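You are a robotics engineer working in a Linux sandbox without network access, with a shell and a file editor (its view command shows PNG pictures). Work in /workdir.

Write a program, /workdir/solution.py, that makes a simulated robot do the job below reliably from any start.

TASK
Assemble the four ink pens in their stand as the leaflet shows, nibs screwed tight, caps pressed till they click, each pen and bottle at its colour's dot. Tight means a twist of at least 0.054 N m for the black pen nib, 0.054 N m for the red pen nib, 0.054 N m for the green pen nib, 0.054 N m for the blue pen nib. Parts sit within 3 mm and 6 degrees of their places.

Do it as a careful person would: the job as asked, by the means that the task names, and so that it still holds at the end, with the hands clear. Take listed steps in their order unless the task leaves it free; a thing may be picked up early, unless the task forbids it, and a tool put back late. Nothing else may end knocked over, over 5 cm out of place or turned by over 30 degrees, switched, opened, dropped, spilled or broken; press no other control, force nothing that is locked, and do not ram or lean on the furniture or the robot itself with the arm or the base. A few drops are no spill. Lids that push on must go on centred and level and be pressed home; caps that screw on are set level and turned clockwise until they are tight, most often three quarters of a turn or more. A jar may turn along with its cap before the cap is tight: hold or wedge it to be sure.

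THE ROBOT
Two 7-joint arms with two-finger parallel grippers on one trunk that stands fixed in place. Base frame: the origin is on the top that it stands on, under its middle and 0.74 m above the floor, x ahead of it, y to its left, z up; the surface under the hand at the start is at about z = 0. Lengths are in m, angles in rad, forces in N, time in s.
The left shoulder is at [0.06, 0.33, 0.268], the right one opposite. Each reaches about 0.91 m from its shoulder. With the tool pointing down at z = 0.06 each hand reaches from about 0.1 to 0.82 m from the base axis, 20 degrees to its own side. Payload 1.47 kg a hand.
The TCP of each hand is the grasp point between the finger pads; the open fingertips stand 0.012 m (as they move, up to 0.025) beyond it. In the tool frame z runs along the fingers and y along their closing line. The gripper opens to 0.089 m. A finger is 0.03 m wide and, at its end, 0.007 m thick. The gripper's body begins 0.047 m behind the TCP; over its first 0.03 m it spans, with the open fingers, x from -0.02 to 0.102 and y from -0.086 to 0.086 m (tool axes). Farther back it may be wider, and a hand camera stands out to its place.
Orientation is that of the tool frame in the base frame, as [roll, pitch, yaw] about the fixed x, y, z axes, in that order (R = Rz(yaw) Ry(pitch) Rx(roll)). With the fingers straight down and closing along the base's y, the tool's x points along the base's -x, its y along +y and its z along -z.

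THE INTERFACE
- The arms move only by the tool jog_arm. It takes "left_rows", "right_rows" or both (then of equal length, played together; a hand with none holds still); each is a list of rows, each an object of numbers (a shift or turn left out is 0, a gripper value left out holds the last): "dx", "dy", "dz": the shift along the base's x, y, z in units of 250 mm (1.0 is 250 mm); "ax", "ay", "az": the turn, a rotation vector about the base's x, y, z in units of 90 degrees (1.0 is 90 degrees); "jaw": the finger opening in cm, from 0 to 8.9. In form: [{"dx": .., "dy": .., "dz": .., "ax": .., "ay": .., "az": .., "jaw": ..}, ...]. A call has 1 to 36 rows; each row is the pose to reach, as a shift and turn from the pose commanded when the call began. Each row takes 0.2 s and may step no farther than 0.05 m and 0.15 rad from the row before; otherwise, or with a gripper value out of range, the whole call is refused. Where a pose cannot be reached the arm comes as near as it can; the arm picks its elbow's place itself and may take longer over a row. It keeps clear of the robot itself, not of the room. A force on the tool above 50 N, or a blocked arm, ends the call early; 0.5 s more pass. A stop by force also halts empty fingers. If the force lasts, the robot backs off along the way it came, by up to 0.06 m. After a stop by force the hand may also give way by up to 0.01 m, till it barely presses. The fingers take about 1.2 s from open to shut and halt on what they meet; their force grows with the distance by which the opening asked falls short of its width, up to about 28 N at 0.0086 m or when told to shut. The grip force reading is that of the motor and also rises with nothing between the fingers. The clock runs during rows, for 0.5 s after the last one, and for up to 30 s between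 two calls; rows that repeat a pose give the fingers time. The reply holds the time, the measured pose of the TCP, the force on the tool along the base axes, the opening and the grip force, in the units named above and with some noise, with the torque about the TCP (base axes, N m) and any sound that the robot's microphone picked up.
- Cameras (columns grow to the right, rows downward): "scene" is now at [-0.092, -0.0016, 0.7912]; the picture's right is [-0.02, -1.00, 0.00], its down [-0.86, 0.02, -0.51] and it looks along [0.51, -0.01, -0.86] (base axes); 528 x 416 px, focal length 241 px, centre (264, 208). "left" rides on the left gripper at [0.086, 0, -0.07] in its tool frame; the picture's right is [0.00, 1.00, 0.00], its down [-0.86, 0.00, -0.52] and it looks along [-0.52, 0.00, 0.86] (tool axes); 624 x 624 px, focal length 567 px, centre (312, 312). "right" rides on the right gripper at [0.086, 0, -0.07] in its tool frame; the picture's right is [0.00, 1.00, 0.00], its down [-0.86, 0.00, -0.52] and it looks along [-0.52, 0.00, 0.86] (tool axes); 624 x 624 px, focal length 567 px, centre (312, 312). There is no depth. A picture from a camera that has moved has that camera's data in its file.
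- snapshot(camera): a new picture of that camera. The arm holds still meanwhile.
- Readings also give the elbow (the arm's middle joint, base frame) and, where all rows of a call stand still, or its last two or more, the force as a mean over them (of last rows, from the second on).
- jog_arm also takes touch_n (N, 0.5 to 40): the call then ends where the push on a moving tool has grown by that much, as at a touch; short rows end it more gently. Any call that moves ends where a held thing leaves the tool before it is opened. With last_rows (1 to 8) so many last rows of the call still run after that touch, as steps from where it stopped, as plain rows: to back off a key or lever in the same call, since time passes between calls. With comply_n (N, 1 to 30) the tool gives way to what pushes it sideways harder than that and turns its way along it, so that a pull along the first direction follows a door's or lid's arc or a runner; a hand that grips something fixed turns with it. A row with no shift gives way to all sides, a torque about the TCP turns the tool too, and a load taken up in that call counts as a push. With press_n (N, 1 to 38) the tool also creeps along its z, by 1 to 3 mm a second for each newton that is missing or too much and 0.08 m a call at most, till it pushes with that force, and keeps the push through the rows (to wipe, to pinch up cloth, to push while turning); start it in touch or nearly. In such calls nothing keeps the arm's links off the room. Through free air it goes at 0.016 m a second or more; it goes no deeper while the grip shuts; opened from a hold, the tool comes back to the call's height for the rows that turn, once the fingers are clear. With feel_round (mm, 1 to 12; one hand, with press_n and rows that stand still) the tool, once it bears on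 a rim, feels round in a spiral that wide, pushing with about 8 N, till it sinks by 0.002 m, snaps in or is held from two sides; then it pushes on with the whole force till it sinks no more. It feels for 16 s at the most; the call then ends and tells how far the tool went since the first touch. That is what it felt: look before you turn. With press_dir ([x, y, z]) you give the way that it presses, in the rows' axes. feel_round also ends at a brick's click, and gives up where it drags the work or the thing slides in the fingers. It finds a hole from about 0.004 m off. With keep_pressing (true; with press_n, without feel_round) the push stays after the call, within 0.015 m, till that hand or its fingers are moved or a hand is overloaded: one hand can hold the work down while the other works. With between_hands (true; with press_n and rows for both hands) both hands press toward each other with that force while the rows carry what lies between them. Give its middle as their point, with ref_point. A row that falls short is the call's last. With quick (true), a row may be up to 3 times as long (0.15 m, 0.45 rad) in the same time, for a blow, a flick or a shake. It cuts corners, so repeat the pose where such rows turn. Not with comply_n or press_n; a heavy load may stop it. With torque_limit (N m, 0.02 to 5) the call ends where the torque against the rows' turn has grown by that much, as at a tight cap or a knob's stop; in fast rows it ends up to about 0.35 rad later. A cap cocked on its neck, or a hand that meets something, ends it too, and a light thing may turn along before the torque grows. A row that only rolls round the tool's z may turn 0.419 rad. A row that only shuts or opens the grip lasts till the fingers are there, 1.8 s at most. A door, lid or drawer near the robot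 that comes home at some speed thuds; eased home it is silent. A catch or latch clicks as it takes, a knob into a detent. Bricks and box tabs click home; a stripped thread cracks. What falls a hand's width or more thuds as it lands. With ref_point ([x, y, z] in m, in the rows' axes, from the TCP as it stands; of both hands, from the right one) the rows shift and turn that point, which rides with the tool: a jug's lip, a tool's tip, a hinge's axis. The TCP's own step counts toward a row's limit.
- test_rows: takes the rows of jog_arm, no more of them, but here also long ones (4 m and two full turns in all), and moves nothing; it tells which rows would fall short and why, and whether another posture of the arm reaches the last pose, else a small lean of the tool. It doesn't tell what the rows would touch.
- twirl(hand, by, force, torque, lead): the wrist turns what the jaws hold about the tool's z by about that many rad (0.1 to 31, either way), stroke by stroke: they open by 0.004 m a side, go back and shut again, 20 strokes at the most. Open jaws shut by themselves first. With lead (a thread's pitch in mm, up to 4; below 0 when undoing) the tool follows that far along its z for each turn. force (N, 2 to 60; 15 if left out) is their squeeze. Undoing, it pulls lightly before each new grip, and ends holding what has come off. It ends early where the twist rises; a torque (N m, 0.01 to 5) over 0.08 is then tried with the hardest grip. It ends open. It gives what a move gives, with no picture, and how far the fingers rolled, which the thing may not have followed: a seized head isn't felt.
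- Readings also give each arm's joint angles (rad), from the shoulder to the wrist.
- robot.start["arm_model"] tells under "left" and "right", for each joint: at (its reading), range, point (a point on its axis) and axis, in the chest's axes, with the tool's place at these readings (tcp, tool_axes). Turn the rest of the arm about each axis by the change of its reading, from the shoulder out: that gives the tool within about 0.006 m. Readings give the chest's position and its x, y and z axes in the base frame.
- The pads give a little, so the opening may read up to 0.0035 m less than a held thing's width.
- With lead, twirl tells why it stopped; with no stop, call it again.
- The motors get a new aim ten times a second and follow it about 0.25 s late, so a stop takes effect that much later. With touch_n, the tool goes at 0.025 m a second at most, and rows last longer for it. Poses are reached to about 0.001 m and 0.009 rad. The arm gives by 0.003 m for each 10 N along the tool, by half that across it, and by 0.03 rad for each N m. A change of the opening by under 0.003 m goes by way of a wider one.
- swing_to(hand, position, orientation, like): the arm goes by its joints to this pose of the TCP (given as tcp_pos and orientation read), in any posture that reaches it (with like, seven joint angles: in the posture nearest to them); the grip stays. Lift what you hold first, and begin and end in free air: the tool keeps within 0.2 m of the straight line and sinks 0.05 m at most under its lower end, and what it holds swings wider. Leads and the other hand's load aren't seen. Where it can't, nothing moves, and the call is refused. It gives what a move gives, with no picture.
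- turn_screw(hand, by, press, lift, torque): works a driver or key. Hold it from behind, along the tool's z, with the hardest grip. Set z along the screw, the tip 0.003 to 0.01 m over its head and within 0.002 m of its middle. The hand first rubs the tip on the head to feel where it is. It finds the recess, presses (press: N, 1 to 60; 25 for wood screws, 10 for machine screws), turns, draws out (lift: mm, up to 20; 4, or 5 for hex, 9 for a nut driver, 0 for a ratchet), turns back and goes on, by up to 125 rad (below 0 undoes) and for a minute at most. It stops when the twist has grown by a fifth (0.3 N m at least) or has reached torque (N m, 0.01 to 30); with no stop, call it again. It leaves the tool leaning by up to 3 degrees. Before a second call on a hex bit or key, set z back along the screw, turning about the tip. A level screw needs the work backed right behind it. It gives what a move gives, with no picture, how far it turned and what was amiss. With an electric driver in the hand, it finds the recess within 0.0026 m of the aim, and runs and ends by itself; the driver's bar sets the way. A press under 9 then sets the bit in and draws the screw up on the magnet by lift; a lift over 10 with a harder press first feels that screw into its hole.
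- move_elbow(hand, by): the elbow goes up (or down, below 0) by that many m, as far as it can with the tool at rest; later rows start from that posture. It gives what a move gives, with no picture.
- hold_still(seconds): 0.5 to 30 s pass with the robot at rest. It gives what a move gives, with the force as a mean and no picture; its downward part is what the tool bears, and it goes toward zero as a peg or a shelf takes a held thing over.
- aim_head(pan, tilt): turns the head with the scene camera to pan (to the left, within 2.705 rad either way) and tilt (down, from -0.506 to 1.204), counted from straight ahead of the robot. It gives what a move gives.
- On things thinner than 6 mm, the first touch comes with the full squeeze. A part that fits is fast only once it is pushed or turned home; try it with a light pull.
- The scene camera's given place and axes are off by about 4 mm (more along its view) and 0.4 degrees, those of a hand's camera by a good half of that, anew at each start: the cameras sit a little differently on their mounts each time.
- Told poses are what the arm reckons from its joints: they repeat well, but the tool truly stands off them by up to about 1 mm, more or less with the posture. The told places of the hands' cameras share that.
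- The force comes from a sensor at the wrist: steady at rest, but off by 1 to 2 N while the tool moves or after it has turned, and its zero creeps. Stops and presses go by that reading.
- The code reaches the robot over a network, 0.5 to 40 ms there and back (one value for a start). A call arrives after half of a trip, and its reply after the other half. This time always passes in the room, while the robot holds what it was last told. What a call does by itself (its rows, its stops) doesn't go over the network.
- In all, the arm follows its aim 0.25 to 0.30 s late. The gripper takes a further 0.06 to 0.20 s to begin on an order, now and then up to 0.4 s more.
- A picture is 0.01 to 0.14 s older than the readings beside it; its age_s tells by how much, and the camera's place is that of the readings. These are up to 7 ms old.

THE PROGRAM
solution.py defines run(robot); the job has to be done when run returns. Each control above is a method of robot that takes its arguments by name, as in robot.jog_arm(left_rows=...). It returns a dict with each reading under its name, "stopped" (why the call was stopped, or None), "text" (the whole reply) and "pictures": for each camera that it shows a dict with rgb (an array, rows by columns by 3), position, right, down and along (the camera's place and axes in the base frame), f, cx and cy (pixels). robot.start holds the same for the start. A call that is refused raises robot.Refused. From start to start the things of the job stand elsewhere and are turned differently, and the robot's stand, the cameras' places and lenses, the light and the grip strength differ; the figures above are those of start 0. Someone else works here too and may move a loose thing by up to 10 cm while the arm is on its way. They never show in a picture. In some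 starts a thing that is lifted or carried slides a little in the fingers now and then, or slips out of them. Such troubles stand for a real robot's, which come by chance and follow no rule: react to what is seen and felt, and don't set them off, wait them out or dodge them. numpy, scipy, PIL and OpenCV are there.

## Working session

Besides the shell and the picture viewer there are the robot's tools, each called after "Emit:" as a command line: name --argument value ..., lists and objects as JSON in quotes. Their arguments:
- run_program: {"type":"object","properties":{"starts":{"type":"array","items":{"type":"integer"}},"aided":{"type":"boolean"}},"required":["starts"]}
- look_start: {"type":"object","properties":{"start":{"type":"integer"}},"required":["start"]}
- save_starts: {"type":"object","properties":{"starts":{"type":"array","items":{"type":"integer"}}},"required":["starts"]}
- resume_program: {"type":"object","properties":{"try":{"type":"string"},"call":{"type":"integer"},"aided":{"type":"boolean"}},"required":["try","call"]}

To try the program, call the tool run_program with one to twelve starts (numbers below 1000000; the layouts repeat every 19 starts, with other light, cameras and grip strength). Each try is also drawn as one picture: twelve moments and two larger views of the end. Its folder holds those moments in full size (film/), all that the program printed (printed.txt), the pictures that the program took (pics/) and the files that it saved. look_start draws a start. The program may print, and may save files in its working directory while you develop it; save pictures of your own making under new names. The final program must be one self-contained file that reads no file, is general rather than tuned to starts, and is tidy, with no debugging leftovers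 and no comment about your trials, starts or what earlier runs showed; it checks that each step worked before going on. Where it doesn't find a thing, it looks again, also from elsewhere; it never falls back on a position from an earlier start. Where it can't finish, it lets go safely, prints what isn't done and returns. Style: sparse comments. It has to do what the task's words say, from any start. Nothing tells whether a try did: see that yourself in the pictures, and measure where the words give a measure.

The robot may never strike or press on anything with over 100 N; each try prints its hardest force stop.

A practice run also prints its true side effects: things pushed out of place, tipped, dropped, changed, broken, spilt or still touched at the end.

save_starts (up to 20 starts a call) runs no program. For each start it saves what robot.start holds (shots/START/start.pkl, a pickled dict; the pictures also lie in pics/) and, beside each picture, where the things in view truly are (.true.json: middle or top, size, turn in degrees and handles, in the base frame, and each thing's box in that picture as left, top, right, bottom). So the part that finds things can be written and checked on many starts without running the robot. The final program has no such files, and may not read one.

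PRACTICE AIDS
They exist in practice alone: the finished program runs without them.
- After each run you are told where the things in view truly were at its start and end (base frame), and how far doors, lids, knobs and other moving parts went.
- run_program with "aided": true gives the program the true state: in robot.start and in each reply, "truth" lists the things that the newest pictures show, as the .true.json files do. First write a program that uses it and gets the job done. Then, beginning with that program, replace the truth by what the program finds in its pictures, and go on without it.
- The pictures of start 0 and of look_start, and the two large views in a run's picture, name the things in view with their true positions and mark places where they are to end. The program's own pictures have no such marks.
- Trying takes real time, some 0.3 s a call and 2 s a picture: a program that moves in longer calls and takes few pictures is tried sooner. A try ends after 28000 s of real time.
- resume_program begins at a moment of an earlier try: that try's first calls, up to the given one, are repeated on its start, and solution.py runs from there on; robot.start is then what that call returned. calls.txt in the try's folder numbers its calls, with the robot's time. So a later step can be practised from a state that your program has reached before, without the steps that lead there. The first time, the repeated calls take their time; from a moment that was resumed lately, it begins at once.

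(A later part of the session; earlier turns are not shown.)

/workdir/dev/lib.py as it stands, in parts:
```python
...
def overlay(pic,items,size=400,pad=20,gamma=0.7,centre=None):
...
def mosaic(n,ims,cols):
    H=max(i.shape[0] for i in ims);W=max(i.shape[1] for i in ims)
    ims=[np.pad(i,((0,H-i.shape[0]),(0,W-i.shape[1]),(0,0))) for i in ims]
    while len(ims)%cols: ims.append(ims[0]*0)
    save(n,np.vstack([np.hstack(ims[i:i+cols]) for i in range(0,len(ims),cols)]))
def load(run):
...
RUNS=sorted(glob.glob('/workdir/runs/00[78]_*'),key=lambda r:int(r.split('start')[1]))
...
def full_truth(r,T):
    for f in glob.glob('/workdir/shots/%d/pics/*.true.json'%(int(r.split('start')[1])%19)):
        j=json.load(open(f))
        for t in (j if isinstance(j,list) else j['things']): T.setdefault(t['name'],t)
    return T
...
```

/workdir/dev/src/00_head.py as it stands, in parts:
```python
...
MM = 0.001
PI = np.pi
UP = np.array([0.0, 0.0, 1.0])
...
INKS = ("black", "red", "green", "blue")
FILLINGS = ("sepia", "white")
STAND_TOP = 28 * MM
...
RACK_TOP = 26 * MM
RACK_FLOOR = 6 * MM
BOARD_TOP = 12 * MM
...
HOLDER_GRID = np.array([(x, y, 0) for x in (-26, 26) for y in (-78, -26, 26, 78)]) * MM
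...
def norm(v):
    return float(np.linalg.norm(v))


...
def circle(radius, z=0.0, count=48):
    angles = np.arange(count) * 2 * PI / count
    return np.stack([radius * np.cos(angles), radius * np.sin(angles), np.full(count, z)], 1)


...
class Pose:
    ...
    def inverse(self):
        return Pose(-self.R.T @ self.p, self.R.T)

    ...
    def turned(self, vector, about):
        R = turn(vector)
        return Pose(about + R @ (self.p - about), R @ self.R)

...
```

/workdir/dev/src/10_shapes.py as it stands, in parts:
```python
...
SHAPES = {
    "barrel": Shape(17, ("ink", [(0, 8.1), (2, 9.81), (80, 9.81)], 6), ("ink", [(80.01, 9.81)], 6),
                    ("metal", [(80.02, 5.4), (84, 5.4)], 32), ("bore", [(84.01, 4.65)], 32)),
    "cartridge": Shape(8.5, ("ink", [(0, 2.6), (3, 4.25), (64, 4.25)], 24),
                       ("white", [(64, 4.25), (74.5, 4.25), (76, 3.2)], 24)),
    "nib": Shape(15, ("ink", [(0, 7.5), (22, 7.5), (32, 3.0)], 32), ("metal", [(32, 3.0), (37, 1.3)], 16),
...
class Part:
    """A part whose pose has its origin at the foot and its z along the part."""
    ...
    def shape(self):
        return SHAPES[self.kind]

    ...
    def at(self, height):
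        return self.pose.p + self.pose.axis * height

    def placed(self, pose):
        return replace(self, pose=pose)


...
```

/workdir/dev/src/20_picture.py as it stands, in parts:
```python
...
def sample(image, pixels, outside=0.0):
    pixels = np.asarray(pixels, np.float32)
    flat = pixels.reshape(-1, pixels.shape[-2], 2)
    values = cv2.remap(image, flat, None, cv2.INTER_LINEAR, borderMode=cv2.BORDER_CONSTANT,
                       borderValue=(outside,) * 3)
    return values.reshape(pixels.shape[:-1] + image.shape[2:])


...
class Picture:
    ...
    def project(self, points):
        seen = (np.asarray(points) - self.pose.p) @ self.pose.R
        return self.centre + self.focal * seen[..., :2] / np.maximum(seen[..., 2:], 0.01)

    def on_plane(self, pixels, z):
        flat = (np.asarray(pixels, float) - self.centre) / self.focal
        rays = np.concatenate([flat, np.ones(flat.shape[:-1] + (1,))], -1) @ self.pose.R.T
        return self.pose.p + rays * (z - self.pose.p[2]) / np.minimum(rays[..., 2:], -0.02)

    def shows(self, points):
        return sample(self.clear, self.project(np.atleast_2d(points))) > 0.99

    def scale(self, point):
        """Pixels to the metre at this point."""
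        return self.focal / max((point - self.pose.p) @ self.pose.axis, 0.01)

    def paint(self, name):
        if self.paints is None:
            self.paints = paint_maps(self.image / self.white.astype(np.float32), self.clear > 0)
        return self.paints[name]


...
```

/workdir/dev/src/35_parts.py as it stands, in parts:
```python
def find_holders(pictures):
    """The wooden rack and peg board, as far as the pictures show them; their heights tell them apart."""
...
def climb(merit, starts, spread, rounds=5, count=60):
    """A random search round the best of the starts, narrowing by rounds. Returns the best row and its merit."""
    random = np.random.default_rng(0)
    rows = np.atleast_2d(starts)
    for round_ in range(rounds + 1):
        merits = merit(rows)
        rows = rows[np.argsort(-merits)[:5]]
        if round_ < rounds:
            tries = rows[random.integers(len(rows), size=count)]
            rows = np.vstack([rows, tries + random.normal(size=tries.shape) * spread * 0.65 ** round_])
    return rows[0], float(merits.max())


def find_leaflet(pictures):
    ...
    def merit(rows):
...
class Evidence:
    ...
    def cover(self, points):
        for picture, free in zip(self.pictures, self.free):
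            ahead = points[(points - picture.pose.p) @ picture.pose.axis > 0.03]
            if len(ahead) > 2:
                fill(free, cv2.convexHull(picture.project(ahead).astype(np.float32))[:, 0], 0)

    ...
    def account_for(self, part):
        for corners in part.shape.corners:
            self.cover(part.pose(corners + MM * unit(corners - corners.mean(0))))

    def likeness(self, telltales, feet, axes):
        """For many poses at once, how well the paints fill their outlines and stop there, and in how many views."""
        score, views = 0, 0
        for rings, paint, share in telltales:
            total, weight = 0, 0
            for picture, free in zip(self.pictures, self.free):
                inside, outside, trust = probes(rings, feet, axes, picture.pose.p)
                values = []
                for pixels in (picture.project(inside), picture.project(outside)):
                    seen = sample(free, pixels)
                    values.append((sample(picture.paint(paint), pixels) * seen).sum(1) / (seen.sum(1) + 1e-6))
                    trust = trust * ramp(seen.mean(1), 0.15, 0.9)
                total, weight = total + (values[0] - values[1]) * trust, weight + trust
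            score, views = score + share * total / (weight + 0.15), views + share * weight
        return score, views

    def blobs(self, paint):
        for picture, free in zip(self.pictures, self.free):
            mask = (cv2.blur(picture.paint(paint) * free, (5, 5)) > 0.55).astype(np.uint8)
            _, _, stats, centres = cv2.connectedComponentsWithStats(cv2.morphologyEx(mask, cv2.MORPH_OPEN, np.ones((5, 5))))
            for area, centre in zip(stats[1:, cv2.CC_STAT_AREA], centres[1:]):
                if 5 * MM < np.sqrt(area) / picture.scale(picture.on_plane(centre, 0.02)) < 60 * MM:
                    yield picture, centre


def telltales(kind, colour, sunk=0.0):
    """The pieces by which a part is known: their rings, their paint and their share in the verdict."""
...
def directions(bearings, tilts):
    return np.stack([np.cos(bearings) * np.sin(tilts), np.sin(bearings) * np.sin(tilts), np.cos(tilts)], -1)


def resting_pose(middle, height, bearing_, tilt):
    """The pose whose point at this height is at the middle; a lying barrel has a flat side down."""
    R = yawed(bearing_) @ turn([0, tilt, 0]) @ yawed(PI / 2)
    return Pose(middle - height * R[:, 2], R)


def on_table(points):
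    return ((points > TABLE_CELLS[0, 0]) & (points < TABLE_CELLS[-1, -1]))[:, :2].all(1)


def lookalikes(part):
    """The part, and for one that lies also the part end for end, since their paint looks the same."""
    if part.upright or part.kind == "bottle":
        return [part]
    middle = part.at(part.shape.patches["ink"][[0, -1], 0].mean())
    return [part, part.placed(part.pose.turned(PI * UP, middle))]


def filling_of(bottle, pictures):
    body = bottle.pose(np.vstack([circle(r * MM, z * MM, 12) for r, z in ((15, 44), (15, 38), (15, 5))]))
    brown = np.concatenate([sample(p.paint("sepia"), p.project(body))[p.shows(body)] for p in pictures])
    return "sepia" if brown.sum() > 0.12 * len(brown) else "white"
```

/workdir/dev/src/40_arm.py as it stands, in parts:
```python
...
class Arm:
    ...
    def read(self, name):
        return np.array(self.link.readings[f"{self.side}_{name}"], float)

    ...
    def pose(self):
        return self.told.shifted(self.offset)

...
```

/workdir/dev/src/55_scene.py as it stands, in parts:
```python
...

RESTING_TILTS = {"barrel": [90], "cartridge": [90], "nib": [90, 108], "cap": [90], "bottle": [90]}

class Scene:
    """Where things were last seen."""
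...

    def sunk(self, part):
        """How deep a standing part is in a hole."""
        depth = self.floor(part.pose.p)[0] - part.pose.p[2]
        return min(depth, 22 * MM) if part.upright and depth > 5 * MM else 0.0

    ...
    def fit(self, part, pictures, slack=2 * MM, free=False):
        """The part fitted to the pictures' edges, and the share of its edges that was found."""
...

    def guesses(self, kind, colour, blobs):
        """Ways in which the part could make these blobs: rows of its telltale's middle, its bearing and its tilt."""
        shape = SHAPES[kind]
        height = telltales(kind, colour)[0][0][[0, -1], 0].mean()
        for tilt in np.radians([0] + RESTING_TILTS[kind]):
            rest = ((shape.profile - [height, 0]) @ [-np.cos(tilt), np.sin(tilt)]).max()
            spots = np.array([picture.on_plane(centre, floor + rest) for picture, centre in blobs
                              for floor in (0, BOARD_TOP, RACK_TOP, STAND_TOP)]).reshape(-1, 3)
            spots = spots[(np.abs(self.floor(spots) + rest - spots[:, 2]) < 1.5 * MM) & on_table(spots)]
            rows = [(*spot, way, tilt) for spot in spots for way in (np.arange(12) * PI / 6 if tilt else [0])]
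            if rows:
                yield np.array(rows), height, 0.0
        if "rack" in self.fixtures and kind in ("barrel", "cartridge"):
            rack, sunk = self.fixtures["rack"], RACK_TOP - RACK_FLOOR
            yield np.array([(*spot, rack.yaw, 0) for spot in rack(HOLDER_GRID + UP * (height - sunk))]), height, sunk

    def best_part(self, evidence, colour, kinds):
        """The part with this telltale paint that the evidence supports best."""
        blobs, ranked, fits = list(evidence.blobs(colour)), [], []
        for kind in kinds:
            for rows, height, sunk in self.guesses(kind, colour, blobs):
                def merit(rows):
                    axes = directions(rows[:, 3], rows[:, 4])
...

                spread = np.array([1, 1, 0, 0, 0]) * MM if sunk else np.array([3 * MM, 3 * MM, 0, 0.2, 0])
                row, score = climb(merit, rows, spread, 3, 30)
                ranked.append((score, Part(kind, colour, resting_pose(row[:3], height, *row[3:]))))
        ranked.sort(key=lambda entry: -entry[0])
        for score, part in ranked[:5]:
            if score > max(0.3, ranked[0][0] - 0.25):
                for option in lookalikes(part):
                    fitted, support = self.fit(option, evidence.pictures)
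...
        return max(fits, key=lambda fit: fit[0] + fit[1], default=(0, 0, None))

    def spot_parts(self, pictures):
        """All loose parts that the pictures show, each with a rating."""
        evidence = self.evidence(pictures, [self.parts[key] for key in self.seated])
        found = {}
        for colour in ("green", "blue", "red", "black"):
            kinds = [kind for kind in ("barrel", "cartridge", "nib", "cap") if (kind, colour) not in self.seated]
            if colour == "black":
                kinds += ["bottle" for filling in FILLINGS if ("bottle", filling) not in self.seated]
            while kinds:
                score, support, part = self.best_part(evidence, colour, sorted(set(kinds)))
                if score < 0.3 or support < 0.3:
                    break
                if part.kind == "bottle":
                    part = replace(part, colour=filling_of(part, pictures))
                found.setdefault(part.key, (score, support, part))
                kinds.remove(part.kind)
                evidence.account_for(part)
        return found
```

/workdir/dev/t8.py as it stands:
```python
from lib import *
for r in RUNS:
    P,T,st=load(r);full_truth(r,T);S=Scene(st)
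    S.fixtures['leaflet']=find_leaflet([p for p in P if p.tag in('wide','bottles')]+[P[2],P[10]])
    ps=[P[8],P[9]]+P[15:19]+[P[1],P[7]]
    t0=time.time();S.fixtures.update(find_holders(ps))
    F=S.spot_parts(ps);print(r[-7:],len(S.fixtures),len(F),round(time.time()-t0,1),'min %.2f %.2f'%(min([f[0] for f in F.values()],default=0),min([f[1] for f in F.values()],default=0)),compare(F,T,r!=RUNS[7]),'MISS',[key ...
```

```bash
cd /workdir/dev; cat > v3.py <<'E'
from lib import *
ims=[]
for r in RUNS[1:6]:
    P,T,st=load(r);full_truth(r,T);S=Scene(st)
    S.fixtures['leaflet']=find_leaflet([p for p in P if p.tag in('wide','bottles')]+[P[2],P[10]])
    ps=[P[8],P[9]]+P[15:19]+[P[1],P[7]]
    S.fixtures.update(find_holders(ps))
    q=S.spot_parts(ps)[('cap','black')][2];print(q.middle)
    for p in ps:
        if p.shows(q.middle)[0]: ims.append(overlay(p,[(q.shape,q.pose)],260,90))
mosaic('v3',ims,5)
E
python3 v3.py
```

```text
[ 0.17 -0.47  0.01]
[0.18 0.71 0.02]
[0.18 0.65 0.02]
[0.17 0.76 0.02]
[0.18 0.75 0.02]
```

View /workdir/pics/v3.png

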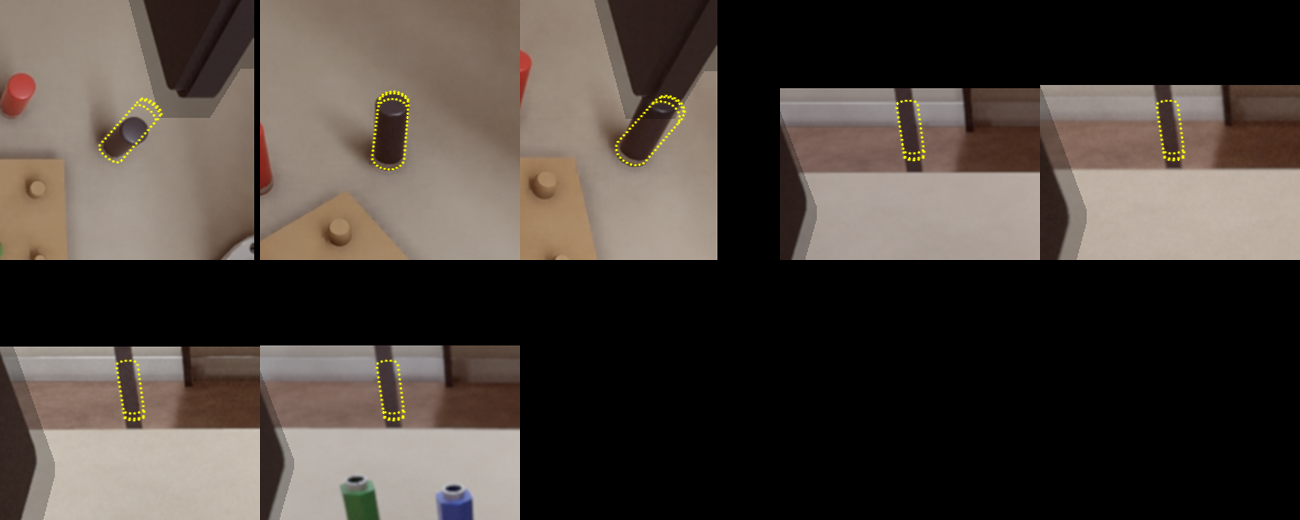

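```bash
cd /workdir/dev; python3 - <<'E'
s=open('src/35_parts.py').read()
s=s.replace('''                if 5 * MM < np.sqrt(area) / picture.scale(picture.on_plane(centre, 0.02)) < 60 * MM:
                    yield picture, centre
''','''                spot = picture.on_plane(centre, 0.02)
                around = picture.project(spot + np.vstack([circle(0.04, 0, 24), circle(0.06, 0, 24)]))
                off_table = sample(picture.paint("dark") * free, around).sum() > 0.4 * sample(free, around).sum()
                if 5 * MM < np.sqrt(area) / picture.scale(spot) < 60 * MM and not off_table:
                    yield picture, centre
''')
open('src/35_parts.py','w').write(s)
s=open('src/55_scene.py').read()
s=s.replace('''                row, score = climb(merit, rows, spread, 3, 30)
                ranked.append((score, Part(kind, colour, resting_pose(row[:3], height, *row[3:]))))
''','''                merits = merit(rows)
                rows = rows[np.argsort(-merits)[:np.sum(merits > max(0.2, merits.max() - 0.3))]]
                while len(rows):
                    near = np.linalg.norm(rows[:, :2] - rows[0, :2], axis=1) < 0.02
                    row, score = climb(merit, rows[near], spread, 3, 30)
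                    ranked.append((score, Part(kind, colour, resting_pose(row[:3], height, *row[3:]))))
                    rows = rows[~near]
''')
s=s.replace('for score, part in ranked[:5]:','for score, part in ranked[:8]:').replace('if score < 0.3 or support < 0.3:','if score < 0.3:')
s=s.replace('''                    fits.append((self.likeness(fitted, evidence)[0], support, fitted))''','''                    if support > 0.5:
                        fits.append((self.likeness(fitted, evidence)[0], support, fitted))''')
open('src/55_scene.py','w').write(s)
s=open('src/35_parts.py').read()
s=s.replace('''            for picture, free in zip(self.pictures, self.free):
                inside, outside, trust''','''            for picture, free in zip(self.pictures, self.free):
                if not (np.abs(picture.project(feet) - picture.centre) < 1.5 * picture.centre).all(1).any():
                    continue
                inside, outside, trust''').replace("            total, weight = 0, 0\n","            total, weight = np.zeros((2, len(feet)))\n")
open('src/35_parts.py','w').write(s)
E
python3 t8.py | sed 's/\*\*blu-[a-z]* [0-9./]* e-1[^;M]*;*//g' | cut -c1-200
```

```text
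_start0 4 18 7.9 min 0.49 0.76  MISS []
_start1 4 18 7.8 min 0.51 0.75 MISS []
_start5 4 18 8.5 min 0.47 0.65 **bla-cap 0.78/0.65 e13 MISS []
_start6 4 18 7.3 min 0.50 0.60 **bla-bar 0.76/0.98 e411; **bla-cap 0.65/0.60 e779 t0/90 MISS []
_start7 4 18 8.0 min 0.51 0.78  MISS []
_start8 4 18 6.6 min 0.50 0.82 **bla-bar 0.82/1.00 e358 MISS []
_start9 4 18 6.1 min 0.35 0.77 **bla-bar 0.83/0.98 e326 MISS []
start10 4 18 6.3 min 0.47 0.68 gre-cap 0.96/0.95 e1; gre-nib 0.79/0.93 e1; gre-bar 0.87/0.86 e1; gre-car 0.65/0.85 e0; blu-cap 0.96/0.98 e1;  blu-bar 0.68/0.87 e0; blu-car 0.47/0.79 e1; red-bar 0.83/0
start11 4 18 7.4 min 0.42 0.74 **bla-bar 0.83/1.00 e339 MISS []
start13 4 18 7.7 min 0.44 0.81   **bla-bar 0.83/0.98 e426 MISS []
start14 4 18 7.5 min 0.51 0.79 **bla-bar 0.81/1.00 e457 MISS []
start15 4 18 8.4 min 0.46 0.77   **bla-bar 0.83/0.98 e406; **bla-nib 0.75/0.77 e2 t108/90 MISS []
start17 4 18 8.5 min 0.49 0.70  MISS []
```

```bash
cd /workdir/dev; cat > v3.py <<'E'
from lib import *
ims=[]
for r,ks in ((RUNS[2],['cap']),(RUNS[3],['cap','barrel']),(RUNS[5],['barrel']),(RUNS[11],['nib'])):
    P,T,st=load(r);full_truth(r,T);S=Scene(st)
    S.fixtures['leaflet']=find_leaflet([p for p in P if p.tag in('wide','bottles')]+[P[2],P[10]])
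    ps=[P[8],P[9]]+P[15:19]+[P[1],P[7]]
    S.fixtures.update(find_holders(ps));F=S.spot_parts(ps)
    for k in ks:
      q=F[(k,'black')][2];print(q.middle)
      for p in ps:
        if p.shows(q.middle)[0]: ims.append(overlay(p,[(q.shape,q.pose)],220,60))
mosaic('v3',ims,6)
E
python3 v3.py
```

```text
[ 0.25 -0.35  0.02]
[0.33 0.25 0.05]
[0.48 0.63 0.04]
[0.48 0.73 0.04]
[ 0.36 -0.21  0.01]
```

View /workdir/pics/v3.png

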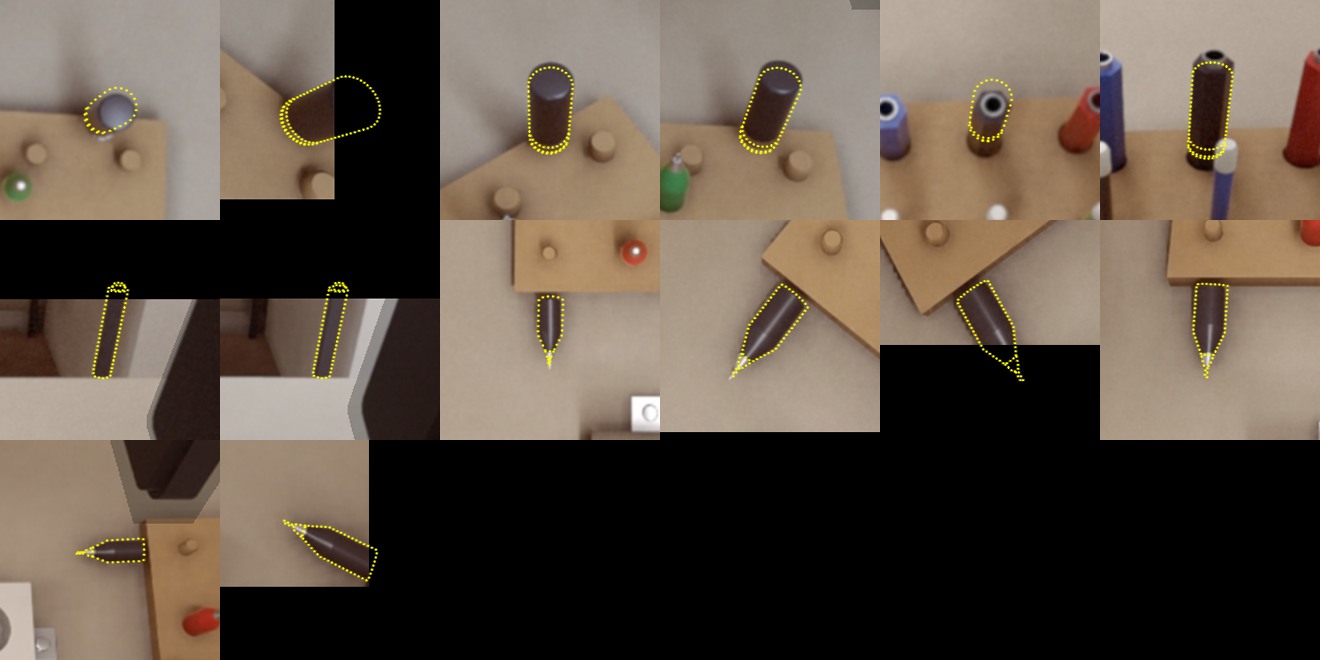

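```bash
cd /workdir/dev; python3 - <<'E'
s=open('src/55_scene.py').read()
a=s.index('    def guesses(');
s=s[:a]+'''    def guesses(self, kind, height, blobs):
        """Ways in which a part could make these blobs: rows of its point at this height, its bearing and its tilt."""
        for tilt, floor in itertools.product(np.radians([0] + RESTING_TILTS[kind]), (0, BOARD_TOP, RACK_TOP, STAND_TOP)):
            rest = ((SHAPES[kind].profile - [height, 0]) @ [-np.cos(tilt), np.sin(tilt)]).max()
            spots = np.array([picture.on_plane(centre, floor + rest) for picture, centre in blobs]).reshape(-1, 3)
            spots = spots[(np.abs(self.floor(spots) - floor) < MM) & self.on_table(spots)]
            rows = [(*spot, way, tilt) for spot in spots for way in (np.arange(18) * PI / 9 if tilt else [0])]
            if rows:
                yield np.array(rows), 0.0
        if "rack" in self.fixtures and kind in ("barrel", "cartridge"):
            rack, sunk = self.fixtures["rack"], RACK_TOP - RACK_FLOOR
            yield np.array([(*spot, rack.yaw, 0) for spot in rack(HOLDER_GRID + UP * (height - sunk))]), sunk

    def candidates(self, evidence, colour, kinds):
        """Parts that would explain the blobs of this paint, the likeliest first."""
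        def merit(rows):
            axes = directions(rows[:, 3], rows[:, 4])
            return evidence.likeness(telltales(kind, colour, sunk), rows[:, :3] - height * axes, axes)[0]

        blobs, ranked = list(evidence.blobs(colour)), []
        for kind in sorted(set(kinds)):
            height = telltales(kind, colour)[0][0][[0, -1], 0].mean()
            for rows, sunk in self.guesses(kind, height, blobs):
                spread = np.array([MM, MM, 0, 0, 0] if sunk else [3 * MM, 3 * MM, 0, 0.12, 0])
                merits = merit(rows)
                rows = rows[np.argsort(-merits)[:np.sum(merits > 0.22)]]
                while len(rows):
                    near = np.linalg.norm(rows[:, :2] - rows[0, :2], axis=1) < 0.02
                    row, score = climb(merit, rows[near], spread, 3, 30)
                    ranked.append((score, Part(kind, colour, resting_pose(row[:3], height, *row[3:]))))
                    rows = rows[~near]
        ranked.sort(key=lambda entry: -entry[0])
        return [part for score, part in ranked
                if score > max(0.3, max(s for s, rival in ranked if norm(rival.middle - part.middle) < 0.02) - 0.2)][:30]

    def settle(self, part, pictures):
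        """Fits the part as resting on its surface, or as leaning on something if that fits clearly better."""
        part, support = self.fit(part, pictures)
        if 0.35 < support < 0.8 and not self.sunk(part) and sum(p.shows(part.middle)[0] for p in pictures) > 1:
            leaning, better = self.fit(part, pictures, 4 * MM, free=True)
            if better > support + 0.12:
                return leaning, better - 0.08
        return part, support

    def spot_parts(self, pictures, known=()):
        """The parts that the pictures show besides the known ones."""
        def rating(fit):
            score, views = self.likeness(fit[0], evidence)
            return (score + fit[1] + 0.2 * min(views, 2)) * (score > 0.3 and fit[1] > 0.5 and views > 0.4)

        evidence = self.evidence(pictures, known)
        taken, found = {part.key for part in known}, []
        for colour in ("green", "blue", "red", "black"):
            for _ in range(3):
                kinds = [kind for kind, tint in ALL_PARTS
                         if (kind, tint) not in taken and colour == ("black" if kind == "bottle" else tint)]
                fits = [self.settle(option, pictures) for part in self.candidates(evidence, colour, kinds)
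                        for option in lookalikes(part, pictures)]
                count = len(found)
                while fits and rating(best := max(fits, key=rating)):
                    found.append((self.likeness(best[0], evidence)[0], best[1], best[0]))
                    taken.add(best[0].key)
                    evidence.account_for(best[0])
                    fits = [fit for fit in fits if fit[0].key not in taken]
                if len(found) == count:
                    break
        return {f[2].key: f for f in found}


'''
s=s.replace('''    def sunk(self''','''    def on_table(self, points):
        return (np.abs(self.stand.inverse()(points)[:, :2]) < WORK_AREA).all(1)

    def sunk(self''')
s=s.replace('RESTING_TILTS = ','''WORK_AREA = np.array([0.4, 0.6])
ALL_PARTS = (list(itertools.product(("barrel", "cartridge", "nib", "cap"), INKS))
             + [("bottle", filling) for filling in FILLINGS])
RESTING_TILTS = ''',1)
open('src/55_scene.py','w').write(s)
s=open('src/35_parts.py').read()
a=s.index('def on_table');b=s.index('def filling_of')
s=s[:a]+'''def lookalikes(part, pictures):
    """What else the part's telltale paint leaves open: a bottle's filling, or which way round a part lies."""
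    if part.kind == "bottle":
        return [replace(part, colour=filling_of(part, pictures))]
    middle = part.at(part.shape.patches["ink"][[0, -1], 0].mean())
    return [part] if part.upright else [part, part.placed(part.pose.turned(PI * UP, middle))]


'''+s[b:]
open('src/35_parts.py','w').write(s)
E
sed -i 's/r!=RUNS\[7\]/True/' t8.py; python3 t8.py | sed 's/\*\*blu-[a-z]* [0-9./]* e-1[^;M]*;*//g' | cut -c1-200
```

```text
_start0 4 18 8.5 min 0.49 0.74  MISS []
_start1 4 18 7.1 min 0.51 0.76 MISS []
_start5 4 18 8.1 min 0.47 0.71  MISS []
_start6 4 17 8.2 min 0.50 0.77  MISS [('cap', 'black')]
_start7 4 18 8.2 min 0.51 0.79  MISS []
_start8 4 18 6.5 min 0.50 0.81  MISS []
_start9 4 18 6.9 min 0.35 0.78  MISS []
start10 4 18 7.2 min 0.47 0.68 MISS []
start11 4 18 6.8 min 0.42 0.74 **whi-bot 0.92/0.88 e4 MISS []
start13 4 18 6.4 min 0.44 0.82  MISS []
start14 4 18 6.5 min 0.51 0.80  MISS []
start15 4 18 6.7 min 0.46 0.77  MISS []
start17 4 18 7.6 min 0.49 0.70  MISS []
```

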